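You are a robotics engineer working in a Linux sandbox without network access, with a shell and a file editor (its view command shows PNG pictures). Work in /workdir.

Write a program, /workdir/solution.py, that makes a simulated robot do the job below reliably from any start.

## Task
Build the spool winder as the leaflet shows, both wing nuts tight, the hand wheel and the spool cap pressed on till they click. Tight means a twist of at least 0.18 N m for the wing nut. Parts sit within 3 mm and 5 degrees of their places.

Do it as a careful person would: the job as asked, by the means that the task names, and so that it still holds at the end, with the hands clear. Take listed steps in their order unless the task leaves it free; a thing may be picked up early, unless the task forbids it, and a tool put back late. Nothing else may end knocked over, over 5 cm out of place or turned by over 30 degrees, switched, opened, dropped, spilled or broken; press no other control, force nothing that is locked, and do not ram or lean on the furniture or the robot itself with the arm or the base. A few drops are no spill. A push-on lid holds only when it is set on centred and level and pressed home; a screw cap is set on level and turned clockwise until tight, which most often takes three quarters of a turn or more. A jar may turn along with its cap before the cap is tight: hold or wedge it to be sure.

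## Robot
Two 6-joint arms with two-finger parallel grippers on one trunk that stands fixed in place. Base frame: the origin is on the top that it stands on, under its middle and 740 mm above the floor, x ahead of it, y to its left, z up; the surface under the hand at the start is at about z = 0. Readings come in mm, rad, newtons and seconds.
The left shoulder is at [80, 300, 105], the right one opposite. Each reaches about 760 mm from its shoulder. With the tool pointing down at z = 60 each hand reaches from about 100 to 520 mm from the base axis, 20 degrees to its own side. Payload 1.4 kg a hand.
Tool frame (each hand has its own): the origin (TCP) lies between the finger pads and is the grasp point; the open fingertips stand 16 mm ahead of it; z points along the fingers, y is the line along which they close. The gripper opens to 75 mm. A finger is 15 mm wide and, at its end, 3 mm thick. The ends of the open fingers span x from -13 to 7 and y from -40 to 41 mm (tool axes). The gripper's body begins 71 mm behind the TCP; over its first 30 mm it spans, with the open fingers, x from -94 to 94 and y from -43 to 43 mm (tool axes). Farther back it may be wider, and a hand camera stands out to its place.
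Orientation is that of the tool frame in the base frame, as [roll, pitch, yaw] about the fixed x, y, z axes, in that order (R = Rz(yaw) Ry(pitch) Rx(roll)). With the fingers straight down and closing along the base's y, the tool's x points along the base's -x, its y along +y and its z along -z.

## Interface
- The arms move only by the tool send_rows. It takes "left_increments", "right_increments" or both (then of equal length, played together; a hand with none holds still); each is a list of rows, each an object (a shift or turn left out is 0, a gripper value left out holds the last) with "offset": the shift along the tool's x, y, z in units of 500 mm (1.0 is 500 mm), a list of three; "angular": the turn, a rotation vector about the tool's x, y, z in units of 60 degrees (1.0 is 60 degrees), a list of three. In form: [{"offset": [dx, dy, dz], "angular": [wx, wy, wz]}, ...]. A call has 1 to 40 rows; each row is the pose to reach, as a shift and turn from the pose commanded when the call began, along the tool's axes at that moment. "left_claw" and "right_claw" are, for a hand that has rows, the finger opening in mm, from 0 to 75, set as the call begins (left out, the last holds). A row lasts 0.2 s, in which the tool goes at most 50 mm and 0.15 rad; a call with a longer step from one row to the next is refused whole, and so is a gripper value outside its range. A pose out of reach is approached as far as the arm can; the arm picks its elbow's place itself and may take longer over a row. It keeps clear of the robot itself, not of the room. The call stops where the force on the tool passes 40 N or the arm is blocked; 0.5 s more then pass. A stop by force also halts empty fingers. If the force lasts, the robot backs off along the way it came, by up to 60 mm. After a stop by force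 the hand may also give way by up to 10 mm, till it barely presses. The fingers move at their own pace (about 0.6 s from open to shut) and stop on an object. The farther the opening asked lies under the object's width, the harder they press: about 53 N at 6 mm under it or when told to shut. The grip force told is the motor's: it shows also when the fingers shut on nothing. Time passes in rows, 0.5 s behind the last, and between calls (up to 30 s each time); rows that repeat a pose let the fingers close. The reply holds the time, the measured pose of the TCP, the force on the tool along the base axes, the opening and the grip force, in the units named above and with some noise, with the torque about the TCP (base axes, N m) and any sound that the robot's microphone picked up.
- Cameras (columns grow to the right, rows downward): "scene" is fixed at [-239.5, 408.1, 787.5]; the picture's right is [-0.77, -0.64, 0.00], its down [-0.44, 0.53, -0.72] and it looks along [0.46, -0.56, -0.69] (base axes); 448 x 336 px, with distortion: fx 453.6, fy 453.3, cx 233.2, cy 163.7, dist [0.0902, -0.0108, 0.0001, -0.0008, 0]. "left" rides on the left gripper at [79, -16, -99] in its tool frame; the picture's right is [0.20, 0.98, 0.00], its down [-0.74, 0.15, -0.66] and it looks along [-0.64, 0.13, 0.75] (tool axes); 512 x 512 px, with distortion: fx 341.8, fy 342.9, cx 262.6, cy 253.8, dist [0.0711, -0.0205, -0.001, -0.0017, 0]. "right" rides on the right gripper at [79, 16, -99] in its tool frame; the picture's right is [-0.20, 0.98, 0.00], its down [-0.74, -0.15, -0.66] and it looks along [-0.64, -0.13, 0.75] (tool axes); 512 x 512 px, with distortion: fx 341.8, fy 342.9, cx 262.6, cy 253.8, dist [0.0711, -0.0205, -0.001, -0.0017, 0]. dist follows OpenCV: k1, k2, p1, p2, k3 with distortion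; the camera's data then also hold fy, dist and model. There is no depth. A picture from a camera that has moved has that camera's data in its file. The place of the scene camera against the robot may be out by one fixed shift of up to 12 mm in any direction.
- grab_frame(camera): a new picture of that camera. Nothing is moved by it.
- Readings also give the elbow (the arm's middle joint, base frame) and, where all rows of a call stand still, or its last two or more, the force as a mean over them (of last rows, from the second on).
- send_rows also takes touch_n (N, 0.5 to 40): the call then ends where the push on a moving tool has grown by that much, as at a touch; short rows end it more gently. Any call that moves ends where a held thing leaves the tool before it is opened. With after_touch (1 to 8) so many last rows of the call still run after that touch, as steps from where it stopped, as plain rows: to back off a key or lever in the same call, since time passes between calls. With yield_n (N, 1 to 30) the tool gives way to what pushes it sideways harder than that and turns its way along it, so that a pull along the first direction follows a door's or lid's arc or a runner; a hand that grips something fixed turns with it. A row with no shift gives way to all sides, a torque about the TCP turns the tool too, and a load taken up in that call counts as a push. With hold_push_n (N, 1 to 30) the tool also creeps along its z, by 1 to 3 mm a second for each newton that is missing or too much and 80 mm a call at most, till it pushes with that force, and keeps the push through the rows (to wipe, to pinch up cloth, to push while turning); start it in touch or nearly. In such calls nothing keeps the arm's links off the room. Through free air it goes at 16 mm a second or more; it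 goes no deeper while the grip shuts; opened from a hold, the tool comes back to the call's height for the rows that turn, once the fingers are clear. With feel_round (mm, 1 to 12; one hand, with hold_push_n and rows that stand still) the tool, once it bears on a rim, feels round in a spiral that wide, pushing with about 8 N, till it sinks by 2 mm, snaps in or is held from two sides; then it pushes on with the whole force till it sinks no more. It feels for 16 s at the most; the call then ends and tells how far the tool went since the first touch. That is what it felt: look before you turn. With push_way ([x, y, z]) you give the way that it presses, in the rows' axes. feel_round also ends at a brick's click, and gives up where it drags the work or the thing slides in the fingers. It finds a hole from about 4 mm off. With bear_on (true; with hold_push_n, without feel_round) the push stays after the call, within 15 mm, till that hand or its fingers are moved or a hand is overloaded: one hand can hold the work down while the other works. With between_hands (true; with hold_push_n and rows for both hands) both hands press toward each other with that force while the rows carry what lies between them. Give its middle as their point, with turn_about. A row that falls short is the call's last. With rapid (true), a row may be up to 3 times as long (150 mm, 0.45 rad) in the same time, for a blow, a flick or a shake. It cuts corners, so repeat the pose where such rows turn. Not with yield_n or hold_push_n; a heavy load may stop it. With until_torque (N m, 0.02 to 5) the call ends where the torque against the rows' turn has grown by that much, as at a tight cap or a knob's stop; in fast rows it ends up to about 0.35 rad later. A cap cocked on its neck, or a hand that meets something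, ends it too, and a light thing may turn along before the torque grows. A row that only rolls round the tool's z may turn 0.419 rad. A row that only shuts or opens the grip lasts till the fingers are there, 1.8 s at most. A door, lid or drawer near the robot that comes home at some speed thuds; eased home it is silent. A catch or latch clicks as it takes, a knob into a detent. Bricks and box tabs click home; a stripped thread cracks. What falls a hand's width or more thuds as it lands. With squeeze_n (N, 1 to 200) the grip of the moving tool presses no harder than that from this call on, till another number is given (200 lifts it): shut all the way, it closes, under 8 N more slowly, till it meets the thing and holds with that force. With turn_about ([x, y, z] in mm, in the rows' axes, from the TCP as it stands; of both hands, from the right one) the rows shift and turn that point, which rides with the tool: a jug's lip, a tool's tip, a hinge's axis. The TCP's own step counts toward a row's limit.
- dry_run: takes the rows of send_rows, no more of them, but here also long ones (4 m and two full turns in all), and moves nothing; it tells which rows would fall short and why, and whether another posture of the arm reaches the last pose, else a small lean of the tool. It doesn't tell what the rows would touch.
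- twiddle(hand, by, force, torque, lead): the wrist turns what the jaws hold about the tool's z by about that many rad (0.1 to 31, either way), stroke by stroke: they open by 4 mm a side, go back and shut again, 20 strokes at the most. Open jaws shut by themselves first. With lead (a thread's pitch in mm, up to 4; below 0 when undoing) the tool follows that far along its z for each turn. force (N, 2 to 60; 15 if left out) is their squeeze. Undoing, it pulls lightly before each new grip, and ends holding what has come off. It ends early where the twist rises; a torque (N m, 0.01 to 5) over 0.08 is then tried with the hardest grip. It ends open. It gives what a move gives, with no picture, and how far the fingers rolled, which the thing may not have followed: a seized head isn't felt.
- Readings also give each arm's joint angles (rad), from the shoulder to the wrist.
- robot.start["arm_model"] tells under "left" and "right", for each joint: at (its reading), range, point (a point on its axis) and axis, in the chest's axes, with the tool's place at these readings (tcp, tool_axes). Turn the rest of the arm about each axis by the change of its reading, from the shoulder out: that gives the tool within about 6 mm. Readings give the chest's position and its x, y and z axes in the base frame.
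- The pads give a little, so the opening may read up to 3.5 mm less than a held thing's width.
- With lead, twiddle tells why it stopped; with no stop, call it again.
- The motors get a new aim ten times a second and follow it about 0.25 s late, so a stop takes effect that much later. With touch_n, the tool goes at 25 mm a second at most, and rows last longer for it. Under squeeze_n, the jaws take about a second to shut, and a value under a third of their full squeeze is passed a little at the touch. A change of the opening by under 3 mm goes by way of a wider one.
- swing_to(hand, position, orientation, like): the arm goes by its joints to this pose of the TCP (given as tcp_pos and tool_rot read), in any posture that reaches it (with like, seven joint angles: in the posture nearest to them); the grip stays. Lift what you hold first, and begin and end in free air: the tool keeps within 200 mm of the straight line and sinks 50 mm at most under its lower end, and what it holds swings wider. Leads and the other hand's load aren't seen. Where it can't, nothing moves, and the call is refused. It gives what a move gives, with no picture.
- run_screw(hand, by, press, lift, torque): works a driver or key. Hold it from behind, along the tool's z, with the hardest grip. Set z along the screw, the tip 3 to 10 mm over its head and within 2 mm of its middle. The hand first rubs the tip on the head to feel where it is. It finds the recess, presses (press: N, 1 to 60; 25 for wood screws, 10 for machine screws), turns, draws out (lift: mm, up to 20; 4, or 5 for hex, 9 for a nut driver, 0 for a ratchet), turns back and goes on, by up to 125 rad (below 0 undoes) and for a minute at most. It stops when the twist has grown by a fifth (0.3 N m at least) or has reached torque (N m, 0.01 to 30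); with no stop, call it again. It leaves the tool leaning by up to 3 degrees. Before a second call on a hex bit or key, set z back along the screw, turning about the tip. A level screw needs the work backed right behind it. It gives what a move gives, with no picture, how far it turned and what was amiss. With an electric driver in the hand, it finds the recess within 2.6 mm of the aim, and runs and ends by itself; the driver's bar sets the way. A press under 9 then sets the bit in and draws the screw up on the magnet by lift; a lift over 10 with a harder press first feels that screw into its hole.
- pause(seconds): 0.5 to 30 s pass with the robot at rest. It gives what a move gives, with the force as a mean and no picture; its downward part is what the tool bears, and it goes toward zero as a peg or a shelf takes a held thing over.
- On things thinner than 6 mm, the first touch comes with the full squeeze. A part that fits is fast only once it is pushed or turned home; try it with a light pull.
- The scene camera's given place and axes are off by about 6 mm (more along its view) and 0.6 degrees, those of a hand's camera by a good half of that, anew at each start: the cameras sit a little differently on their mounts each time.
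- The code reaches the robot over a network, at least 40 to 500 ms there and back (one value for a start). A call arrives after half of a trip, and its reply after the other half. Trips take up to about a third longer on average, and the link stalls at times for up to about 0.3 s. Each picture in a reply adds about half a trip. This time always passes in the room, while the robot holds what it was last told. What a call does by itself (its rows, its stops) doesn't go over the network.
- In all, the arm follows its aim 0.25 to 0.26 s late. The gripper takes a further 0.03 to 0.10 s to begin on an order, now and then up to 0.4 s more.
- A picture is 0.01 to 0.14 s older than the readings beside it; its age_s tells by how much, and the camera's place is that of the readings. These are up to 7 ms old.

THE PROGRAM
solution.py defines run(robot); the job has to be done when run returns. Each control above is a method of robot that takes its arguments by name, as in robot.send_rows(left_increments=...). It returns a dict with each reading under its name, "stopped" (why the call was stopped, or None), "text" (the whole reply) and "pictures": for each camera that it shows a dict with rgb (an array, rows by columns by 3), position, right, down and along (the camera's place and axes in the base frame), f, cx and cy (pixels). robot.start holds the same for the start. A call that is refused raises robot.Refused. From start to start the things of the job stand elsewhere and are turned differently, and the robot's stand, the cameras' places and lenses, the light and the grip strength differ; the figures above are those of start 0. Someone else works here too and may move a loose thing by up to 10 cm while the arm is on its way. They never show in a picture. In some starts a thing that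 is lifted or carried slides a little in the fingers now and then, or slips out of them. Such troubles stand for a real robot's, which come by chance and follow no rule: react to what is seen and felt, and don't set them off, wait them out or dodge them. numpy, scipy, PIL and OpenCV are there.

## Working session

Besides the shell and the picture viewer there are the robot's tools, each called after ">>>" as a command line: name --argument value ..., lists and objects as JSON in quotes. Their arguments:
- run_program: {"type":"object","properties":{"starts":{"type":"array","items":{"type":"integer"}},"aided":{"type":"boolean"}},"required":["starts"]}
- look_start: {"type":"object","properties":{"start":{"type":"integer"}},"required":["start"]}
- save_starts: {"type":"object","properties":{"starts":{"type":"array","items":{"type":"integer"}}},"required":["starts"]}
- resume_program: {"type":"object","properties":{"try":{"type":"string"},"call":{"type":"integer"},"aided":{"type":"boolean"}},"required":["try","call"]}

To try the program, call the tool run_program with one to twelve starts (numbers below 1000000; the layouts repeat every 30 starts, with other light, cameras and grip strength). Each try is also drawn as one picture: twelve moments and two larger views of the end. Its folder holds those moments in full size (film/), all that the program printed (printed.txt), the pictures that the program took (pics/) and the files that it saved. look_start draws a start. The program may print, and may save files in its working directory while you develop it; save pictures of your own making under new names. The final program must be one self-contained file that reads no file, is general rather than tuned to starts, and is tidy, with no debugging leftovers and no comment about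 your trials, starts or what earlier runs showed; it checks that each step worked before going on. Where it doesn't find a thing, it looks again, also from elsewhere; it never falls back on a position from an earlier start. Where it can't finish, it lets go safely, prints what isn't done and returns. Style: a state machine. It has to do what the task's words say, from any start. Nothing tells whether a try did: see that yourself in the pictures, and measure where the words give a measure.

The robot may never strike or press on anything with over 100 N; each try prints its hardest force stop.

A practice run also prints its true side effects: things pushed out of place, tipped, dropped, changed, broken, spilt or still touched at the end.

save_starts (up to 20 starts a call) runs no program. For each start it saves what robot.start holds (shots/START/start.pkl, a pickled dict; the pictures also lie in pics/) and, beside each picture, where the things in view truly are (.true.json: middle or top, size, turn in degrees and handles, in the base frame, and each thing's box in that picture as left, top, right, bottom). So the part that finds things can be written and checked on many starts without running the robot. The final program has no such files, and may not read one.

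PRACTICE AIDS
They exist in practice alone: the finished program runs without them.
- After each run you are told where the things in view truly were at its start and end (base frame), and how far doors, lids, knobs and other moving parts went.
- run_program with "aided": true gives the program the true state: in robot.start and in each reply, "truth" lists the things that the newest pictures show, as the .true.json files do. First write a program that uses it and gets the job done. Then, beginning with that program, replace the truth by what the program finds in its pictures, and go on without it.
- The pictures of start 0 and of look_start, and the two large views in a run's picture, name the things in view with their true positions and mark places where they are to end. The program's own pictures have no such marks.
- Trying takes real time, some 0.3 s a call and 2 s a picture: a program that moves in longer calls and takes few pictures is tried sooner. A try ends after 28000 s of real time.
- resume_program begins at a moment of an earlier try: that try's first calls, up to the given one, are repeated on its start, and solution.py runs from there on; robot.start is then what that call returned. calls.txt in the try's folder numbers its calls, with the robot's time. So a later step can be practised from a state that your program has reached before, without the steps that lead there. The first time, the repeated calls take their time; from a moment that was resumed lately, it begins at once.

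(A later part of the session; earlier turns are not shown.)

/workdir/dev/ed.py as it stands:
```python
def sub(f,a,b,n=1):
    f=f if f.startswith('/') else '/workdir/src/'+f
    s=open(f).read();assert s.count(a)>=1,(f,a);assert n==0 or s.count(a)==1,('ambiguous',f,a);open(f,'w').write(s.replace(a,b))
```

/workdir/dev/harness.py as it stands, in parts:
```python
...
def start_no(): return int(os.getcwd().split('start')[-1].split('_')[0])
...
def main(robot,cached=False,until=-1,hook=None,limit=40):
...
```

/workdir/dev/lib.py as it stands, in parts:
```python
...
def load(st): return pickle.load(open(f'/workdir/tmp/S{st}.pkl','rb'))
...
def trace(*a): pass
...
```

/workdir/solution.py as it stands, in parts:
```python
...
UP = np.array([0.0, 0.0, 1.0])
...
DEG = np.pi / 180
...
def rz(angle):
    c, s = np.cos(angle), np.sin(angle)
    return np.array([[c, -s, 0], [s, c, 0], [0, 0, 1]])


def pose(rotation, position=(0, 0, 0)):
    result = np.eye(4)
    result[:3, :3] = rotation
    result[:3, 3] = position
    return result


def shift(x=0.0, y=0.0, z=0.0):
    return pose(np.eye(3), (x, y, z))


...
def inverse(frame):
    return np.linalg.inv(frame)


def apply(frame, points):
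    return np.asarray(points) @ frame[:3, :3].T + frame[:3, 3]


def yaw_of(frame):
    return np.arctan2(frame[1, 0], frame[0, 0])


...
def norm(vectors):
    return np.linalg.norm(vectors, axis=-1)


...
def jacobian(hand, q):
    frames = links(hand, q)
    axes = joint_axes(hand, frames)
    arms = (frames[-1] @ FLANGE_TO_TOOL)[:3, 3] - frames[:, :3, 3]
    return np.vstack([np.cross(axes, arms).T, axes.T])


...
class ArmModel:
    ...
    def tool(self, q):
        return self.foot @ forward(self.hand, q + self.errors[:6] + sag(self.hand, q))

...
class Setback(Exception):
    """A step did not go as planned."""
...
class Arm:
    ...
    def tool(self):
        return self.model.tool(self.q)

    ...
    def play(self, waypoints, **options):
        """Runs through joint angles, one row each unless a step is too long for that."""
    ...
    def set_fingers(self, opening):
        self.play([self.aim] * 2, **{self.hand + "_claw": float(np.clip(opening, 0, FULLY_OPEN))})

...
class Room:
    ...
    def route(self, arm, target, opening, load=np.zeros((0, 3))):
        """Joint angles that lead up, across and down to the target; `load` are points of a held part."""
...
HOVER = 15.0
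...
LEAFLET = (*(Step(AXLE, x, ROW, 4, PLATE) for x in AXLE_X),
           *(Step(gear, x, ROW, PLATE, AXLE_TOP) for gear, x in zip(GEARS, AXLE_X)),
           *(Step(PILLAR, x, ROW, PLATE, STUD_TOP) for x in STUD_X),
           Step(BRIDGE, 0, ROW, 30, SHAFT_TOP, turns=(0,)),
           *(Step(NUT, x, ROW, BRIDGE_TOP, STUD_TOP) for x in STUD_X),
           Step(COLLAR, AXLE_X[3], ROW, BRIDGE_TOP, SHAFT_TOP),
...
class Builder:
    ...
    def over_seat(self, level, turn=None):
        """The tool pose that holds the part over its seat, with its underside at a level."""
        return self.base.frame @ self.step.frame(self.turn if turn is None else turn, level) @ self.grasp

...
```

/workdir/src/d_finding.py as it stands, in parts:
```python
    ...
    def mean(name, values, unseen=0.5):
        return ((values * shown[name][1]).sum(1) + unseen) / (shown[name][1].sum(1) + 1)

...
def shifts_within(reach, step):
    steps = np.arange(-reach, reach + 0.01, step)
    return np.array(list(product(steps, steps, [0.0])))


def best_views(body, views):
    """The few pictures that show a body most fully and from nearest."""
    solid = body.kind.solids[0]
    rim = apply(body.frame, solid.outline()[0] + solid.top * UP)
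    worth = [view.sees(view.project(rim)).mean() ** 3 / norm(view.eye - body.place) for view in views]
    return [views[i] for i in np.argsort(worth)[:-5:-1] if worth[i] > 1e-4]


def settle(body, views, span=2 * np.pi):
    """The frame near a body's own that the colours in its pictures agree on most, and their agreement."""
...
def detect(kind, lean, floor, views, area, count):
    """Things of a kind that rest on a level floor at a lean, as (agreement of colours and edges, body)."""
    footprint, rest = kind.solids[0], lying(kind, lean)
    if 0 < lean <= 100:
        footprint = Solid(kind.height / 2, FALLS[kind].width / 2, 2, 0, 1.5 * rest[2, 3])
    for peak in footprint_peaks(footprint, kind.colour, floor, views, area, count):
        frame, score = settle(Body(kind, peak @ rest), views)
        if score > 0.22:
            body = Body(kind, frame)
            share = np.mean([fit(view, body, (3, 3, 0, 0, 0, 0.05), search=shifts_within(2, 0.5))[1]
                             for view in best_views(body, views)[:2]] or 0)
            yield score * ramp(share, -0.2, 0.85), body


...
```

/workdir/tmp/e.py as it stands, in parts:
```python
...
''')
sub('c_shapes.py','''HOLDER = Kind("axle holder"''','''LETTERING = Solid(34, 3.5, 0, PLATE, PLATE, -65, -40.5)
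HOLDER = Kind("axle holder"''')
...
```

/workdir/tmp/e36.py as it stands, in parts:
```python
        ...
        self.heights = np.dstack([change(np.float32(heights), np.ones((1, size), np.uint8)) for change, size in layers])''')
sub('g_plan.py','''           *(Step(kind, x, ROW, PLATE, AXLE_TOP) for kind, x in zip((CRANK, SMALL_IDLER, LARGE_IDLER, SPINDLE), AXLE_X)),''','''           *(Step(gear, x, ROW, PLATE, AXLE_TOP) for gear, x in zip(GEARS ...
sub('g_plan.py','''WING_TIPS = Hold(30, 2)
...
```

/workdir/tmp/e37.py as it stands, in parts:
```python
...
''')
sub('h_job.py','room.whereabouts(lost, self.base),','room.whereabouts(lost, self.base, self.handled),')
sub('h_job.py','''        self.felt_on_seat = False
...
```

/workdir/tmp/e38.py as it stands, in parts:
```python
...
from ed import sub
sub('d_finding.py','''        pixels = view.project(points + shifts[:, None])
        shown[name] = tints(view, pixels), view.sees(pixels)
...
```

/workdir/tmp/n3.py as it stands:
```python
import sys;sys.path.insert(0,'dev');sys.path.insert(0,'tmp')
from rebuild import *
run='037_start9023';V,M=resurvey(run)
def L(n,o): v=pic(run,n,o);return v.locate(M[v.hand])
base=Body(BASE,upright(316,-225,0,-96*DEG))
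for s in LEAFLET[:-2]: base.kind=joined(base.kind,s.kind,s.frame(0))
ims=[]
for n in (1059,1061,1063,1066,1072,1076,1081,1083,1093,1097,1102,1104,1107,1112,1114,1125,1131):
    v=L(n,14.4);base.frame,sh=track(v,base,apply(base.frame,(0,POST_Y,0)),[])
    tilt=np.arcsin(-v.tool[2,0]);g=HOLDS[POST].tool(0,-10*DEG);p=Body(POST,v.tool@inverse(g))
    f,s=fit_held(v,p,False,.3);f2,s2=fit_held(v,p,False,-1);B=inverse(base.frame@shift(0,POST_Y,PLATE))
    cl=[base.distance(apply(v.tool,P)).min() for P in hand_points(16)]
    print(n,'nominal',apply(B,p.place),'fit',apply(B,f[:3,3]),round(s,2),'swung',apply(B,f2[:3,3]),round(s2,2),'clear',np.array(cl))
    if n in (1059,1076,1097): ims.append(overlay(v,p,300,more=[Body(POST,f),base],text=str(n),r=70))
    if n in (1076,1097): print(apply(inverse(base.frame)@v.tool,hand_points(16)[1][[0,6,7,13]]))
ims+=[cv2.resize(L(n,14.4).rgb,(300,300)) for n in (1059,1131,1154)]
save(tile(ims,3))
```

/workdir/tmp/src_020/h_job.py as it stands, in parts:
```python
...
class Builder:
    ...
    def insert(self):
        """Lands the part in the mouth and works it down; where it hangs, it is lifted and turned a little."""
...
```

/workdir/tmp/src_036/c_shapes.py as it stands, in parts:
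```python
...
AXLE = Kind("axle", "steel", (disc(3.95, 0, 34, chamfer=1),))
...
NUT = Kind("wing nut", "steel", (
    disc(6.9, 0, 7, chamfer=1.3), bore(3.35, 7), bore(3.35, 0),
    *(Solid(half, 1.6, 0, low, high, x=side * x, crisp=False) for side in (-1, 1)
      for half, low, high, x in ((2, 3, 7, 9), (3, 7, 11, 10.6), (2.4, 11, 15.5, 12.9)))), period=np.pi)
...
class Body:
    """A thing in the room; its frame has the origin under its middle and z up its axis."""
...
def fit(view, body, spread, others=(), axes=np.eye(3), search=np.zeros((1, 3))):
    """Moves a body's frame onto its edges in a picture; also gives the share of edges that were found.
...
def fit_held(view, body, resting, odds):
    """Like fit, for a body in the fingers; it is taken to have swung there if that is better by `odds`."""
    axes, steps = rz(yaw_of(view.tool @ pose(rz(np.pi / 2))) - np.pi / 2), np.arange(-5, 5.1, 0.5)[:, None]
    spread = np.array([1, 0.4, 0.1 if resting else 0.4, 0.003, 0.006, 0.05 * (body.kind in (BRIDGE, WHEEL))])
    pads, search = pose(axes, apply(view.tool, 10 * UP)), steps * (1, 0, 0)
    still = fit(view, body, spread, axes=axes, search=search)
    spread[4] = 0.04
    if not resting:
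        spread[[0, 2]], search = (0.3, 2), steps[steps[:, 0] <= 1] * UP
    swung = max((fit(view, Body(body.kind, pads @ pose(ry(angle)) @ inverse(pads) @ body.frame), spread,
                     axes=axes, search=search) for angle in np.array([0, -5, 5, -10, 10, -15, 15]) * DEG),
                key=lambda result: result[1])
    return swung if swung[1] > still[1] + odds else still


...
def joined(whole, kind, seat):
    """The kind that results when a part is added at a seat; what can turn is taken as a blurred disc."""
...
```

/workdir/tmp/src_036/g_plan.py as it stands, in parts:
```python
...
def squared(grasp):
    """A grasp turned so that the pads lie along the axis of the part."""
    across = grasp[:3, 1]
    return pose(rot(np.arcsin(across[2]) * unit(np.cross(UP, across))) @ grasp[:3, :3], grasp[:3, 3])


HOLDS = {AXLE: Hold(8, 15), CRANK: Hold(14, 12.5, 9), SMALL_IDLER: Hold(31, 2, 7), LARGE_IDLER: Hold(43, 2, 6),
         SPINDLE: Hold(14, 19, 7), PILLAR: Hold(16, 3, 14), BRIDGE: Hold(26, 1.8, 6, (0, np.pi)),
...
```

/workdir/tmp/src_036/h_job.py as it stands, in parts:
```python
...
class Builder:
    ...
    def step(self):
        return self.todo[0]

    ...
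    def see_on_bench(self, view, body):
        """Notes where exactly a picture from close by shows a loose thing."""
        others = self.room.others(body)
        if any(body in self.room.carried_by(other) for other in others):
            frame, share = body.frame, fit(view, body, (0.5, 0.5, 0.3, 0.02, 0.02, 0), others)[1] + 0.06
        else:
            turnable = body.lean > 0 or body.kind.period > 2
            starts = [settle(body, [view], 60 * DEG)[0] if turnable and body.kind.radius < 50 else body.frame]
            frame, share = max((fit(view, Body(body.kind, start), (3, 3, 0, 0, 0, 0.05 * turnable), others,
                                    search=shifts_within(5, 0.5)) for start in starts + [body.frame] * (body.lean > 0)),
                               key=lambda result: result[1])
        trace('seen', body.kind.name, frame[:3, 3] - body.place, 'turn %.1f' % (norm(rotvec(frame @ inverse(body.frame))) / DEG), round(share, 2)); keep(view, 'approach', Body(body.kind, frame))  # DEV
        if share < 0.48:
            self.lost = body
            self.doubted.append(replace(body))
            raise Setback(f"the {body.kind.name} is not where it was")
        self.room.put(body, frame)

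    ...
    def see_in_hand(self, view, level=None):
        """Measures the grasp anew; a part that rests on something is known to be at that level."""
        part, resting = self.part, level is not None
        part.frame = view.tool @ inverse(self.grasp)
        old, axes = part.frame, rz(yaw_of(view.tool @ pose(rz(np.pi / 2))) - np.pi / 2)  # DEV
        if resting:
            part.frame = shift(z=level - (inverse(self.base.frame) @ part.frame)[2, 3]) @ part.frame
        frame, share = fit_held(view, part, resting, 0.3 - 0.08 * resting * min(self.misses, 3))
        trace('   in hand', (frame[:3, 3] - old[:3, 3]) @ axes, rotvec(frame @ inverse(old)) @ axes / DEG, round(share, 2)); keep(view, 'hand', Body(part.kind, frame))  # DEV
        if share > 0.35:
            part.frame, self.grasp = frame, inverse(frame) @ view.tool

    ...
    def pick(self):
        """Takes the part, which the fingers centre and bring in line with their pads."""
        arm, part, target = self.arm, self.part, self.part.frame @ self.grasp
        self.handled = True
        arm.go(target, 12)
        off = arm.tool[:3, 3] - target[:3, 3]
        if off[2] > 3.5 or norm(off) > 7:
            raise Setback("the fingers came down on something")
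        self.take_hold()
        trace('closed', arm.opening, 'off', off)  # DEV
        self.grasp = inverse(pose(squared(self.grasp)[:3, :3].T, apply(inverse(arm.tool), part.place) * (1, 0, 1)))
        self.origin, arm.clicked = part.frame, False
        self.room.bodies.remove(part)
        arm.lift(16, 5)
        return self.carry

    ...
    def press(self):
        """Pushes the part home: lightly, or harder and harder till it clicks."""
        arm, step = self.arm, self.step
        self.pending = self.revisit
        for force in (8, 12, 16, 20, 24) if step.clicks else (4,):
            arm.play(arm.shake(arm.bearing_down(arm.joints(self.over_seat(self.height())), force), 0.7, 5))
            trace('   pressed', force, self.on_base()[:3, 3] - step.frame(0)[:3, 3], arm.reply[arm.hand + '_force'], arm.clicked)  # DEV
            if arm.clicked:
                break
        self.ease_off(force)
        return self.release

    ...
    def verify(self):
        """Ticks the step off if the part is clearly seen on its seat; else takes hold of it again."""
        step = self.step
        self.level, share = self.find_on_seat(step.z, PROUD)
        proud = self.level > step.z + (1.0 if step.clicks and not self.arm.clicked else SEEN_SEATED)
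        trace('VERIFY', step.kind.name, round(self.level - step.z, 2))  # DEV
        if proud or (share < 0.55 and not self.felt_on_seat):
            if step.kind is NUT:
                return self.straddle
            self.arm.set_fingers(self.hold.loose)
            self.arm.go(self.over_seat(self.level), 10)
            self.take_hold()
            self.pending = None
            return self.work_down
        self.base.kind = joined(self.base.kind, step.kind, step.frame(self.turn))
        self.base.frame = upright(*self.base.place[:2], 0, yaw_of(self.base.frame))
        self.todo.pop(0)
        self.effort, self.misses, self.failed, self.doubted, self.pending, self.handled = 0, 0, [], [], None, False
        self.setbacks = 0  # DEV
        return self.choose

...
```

View /workdir/tmp/a.png

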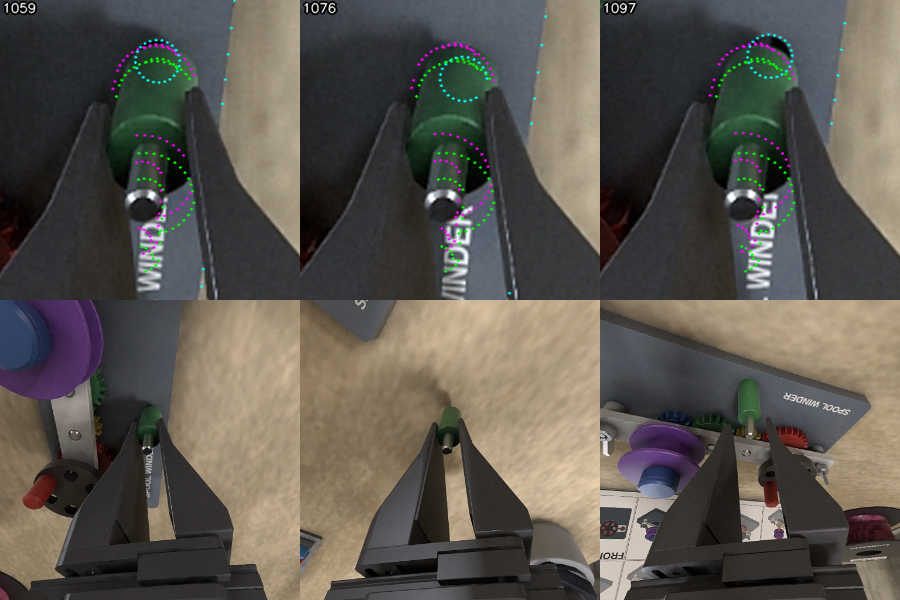

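```bash
cd /workdir; cat > tmp/e39.py <<'EOF'
import sys;sys.path.insert(0,'dev')
from ed import sub
sub('c_shapes.py','''    axes, steps = rz(yaw_of(view.tool @ pose(rz(np.pi / 2))) - np.pi / 2), np.arange(-5, 5.1, 0.5)[:, None]
''','''    axes = rz(yaw_of(view.tool @ pose(rz(np.pi / 2))) - np.pi / 2)
''')
sub('c_shapes.py','steps * (1, 0, 0)','np.outer(np.arange(-5, 5.1, 0.5), (1, 0, 0))')
sub('c_shapes.py','steps[steps[:, 0] <= 1] * UP','np.outer(np.arange(1, -np.clip(body.kind.height / 2.5, 5, 15), -0.5), UP)')
sub('c_shapes.py','it is taken to have swung there if','it is taken to have slid or swung there if')
sub('d_finding.py','best_views(body, views)[:2]] or 0','best_views(body, views)] or 0')
sub('g_plan.py','''HOLDS = {AXLE''','''def centred(grasp, place):
    """The grasp once the fingers have shut on a part that was at this place in the tool frame."""
    return inverse(pose(squared(grasp)[:3, :3].T, place * (1, 0, 1)))


HOLDS = {AXLE''')
sub('h_job.py','self.grasp = inverse(pose(squared(self.grasp)[:3, :3].T, apply(inverse(arm.tool), part.place) * (1, 0, 1)))','self.grasp = centred(self.grasp, apply(inverse(arm.tool), part.place))')
sub('h_job.py','''        part.frame = view.tool @ inverse(self.grasp)
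        old,''','''        part.frame = view.tool @ inverse(centred(self.grasp, inverse(self.grasp)[:3, 3]))
        old,''')
sub('h_job.py','''            starts = [settle(body, [view], 60 * DEG)[0] if turnable and body.kind.radius < 50 else body.frame]
            frame, share = max((fit(view, Body(body.kind, start), (3, 3, 0, 0, 0, 0.05 * turnable), others,
                                    search=shifts_within(5, 0.5)) for start in starts + [body.frame] * (body.lean > 0)),
                               key=lambda result: result[1])
''','''            starts = [body]
            if turnable and body.kind.radius < 50:
                settled = Body(body.kind, settle(body, [view], 60 * DEG)[0])
                starts = [settled, Body(body.kind, shift(*body.middle - settled.middle) @ settled.frame)]
            frame, share = max((fit(view, start, (3, 3, 0, 0, 0, 0.05 * turnable), others, search=shifts_within(5, 0.5))
                                for start in starts + [body] * (body.lean > 0)), key=lambda result: result[1])
''')
sub('h_job.py','if share < 0.48:','if share < (0.42 if body.kind is NUT else 0.48):')
sub('h_job.py','''        self.pending = self.revisit
        return self.release
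''','''        print(f"The wing nut holds against {np.mean(twists[-2:]):.2f} N m.")
        self.pending = self.revisit
        return self.release
''')
sub('h_job.py','''        self.base.kind = joined(''','''        if step.clicks:
            print(f"The {step.kind.name} " + ("has clicked." if self.arm.clicked else "is home; no click was heard."))
        self.base.kind = joined(''')
EOF
python3 tmp/e39.py; python3 tmp/n3.py | cut -c1-110 | grep nominal; cat runs/022_start0/solution.py | head -40
```

```text
1059 nominal [ 0.8  -0.86 12.41] fit [ 0.35 -1.25  1.39] 0.86 swung [ 0.35 -1.25  1.39] 0.86 clear [22.28 43.6
1061 nominal [0.72 0.85 3.46] fit [4.95 1.89 3.46] 0.6 swung [5.55 1.89 1.44] 0.61 clear [18.19 42.1  38.48]
1063 nominal [0.9  0.89 2.54] fit [4.31 1.41 2.52] 0.52 swung [ 1.01  0.7  -6.51] 0.74 clear [17.52 41.48 37.6
1066 nominal [0.72 0.92 2.4 ] fit [4.08 1.53 2.4 ] 0.45 swung [ 0.91  0.76 -6.48] 0.65 clear [17.45 41.47 37.6
1072 nominal [0.69 0.94 2.51] fit [3.79 1.47 2.43] 0.48 swung [ 0.84  0.74 -6.35] 0.67 clear [17.56 41.43 37.5
1076 nominal [0.73 0.92 2.25] fit [3.85 1.62 2.23] 0.56 swung [-1.2   0.32 -7.63] 0.61 clear [18.39 42.43 38.4
1081 nominal [-2.51 -0.06 15.4 ] fit [ 0.55  0.52 15.38] 0.47 swung [-4.17 -0.59  4.21] 0.6 clear [22.97 46.71
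1083 nominal [-2.03  1.35 11.99] fit [ 1.71  2.15 11.92] 0.45 swung [-1.78  1.15  3.65] 0.7 clear [20.52 43.49
1093 nominal [-1.34  1.8  11.97] fit [ 1.69  2.2  11.96] 0.46 swung [-5.92  0.58  5.85] 0.67 clear [20.44 43.0
1097 nominal [-0.76  1.7  12.08] fit [-0.79  1.51  3.27] 0.73 swung [-0.79  1.51  3.27] 0.73 clear [20.63 43.2
1102 nominal [-0.92  0.89 25.87] fit [ 2.02  1.37 25.87] 0.48 swung [-3.04  0.04 16.34] 0.72 clear [24.77 55.6
1104 nominal [-0.95  2.04 14.29] fit [ 2.04  2.45 14.19] 0.46 swung [-2.59  1.49  3.18] 0.69 clear [21.55 45.8
1107 nominal [-0.04  1.63 11.68] fit [-0.24  1.46  0.43] 0.66 swung [-0.24  1.46  0.43] 0.66 clear [20.85 43.9
1112 nominal [-1.66  1.74 24.15] fit [ 1.55  2.34 24.03] 0.47 swung [-1.6   1.41 15.76] 0.68 clear [23.73 53.5
1114 nominal [-1.96  2.71 14.11] fit [-1.9   2.45  5.39] 0.74 swung [-1.9   2.45  5.39] 0.74 clear [20.95 44.3
1125 nominal [-0.22  2.2  11.97] fit [-0.28  2.    3.25] 0.74 swung [-0.28  2.    3.25] 0.74 clear [20.37 42.7
1131 nominal [-112.53  -90.32   11.94] fit [-110.25  -87.82   11.94] 0.46 swung [-113.58  -91.78   -0.08] 0.68
import sys; sys.path.insert(0,'/workdir/dev')
import harness,lib
from lib import *
rng=np.random.default_rng(harness.start_no());out=[]
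def hook(b,st):
    if len(b.todo)==len(LEAFLET): b.todo=[replace(LEAFLET[i],turns=ANY_TURN) for i in (0,1,4,5,7,8,11,12,14,16,17,18)]
    if b.setbacks>1 and not b.holding and b.todo: b.todo.pop(0);b.setbacks=0;b.lost=None;return b.choose
    if b.setbacks>3: raise SystemExit('setbacks')
    if st==b.carry:
        a=b.arm;p0=b.part.place.copy();b.rise();T=a.tool;T[:3,:3]=rot(rng.normal(size=3)*(.14,.14,0))@T[:3,:3];T[2,3]-=rng.uniform(0,40)
        try:
            a.play(a.line(T))
        except Setback: pass
        a.set_fingers(a.opening+8);b.holding=False;V=[]
        ground=ground_grid(p0[:2]+[[-140],[140]])[::8,::8];Q=[backward(a.hand,around(a.hand,*s)) for s in SURVEY]
        for i in best_lookouts([a.model.camera(q) for q in Q],ground):
            try: b.travel(a.model.tool(Q[i]),FULLY_OPEN)
            except Setback: continue
            v=a.look();V.append((harness.packed(v),b.robot.truth))
        out.append((b.part.kind.name,p0,V,pickle.dumps(b.room.bodies)));pickle.dump(out,open('drops.pkl','wb'))
        for t in {tuple(t['centre']) for v,tr in V for t in tr if TN.get(t['name']) is b.part.kind}:
            if all(norm(o.place[:2]-t[:2])>8 for o in b.room.bodies): b.room.bodies.append(Body(Kind('litter','',(disc(max(b.part.kind.radius,b.part.kind.height/2),0,2*t[2]),)),shift(*t[:2])))
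        b.todo.pop(0);b.setbacks=0;b.failed=[];return b.choose
    return st
def run(robot): harness.main(robot,cached=True,hook=hook,limit=18)
```

```bash
cd /workdir; cat > dev/dropper.py <<'EOF'
import sys; sys.path.insert(0,'/workdir/dev')
import harness,lib
from lib import *
rng=np.random.default_rng(harness.start_no())
due=set(rng.choice(len(LEAFLET),6,replace=False).tolist())
def hook(b,st):
    n=len(LEAFLET)-len(b.todo)
    if st==b.straddle:
        s=b.step;b.base.kind=joined(b.base.kind,s.kind,s.frame(b.turn,b.level));b.todo.pop(0)
        b.effort,b.misses,b.failed,b.doubted,b.pending,b.handled,b.setbacks=0,0,[],[],None,False,0;return b.choose
    if st==b.carry and n in due and not (b.robot.start['t']>1 and b.setbacks):
        due.remove(n)
        def carry():
            a=b.arm;T=b.over_seat(b.step.mouth+HOVER) if b.spot is None else shift(z=HOVER)@b.spot@b.grasp
            W=[a.aim]+b.room.route(a,T,a.opening,b.load());P=[]
            for p,q in zip(W,W[1:]):
                s=jacobian(a.hand,p)@(q-p);P+=list(np.linspace(p,q,int(max(norm(s[:3])/44,norm(s[3:])/.135))+2)[1:])
            k=int(rng.integers(1,len(P)));a.play(P[:k]);P+=P[-1:]*3
            lib.trace('DROP',b.part.kind.name,k,len(P)-3,(a.tool@inverse(b.grasp))[:3,3])
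            a.play(P[k:k+3],**{a.hand+'_claw':min(75.,a.opening+9)});a.set_fingers(0)
            raise Setback('staged drop')
        return carry
    return st
def run(robot): harness.main(robot,hook=hook,limit=75)
EOF
cp dev/dropper.py solution.py; sed -i "s/found \\\\|/found \\\\|DROP\\\\|/" dev/sum.sh; cat dev/sum.sh
```

```text
for d in $(ls -d runs/$1_start* | sort -t t -k3n); do echo "## $d $(tail -1 $d/out.txt)"; grep 'SETBACK\|CRASH\|Error\|FERRY\|found \|DROP\|ABORT\|left the tool' $d/out.txt | sed 's/SETBACK//; s/  */ /g' | cut -c1-${2:-110} | head -${3:-14}; done
```

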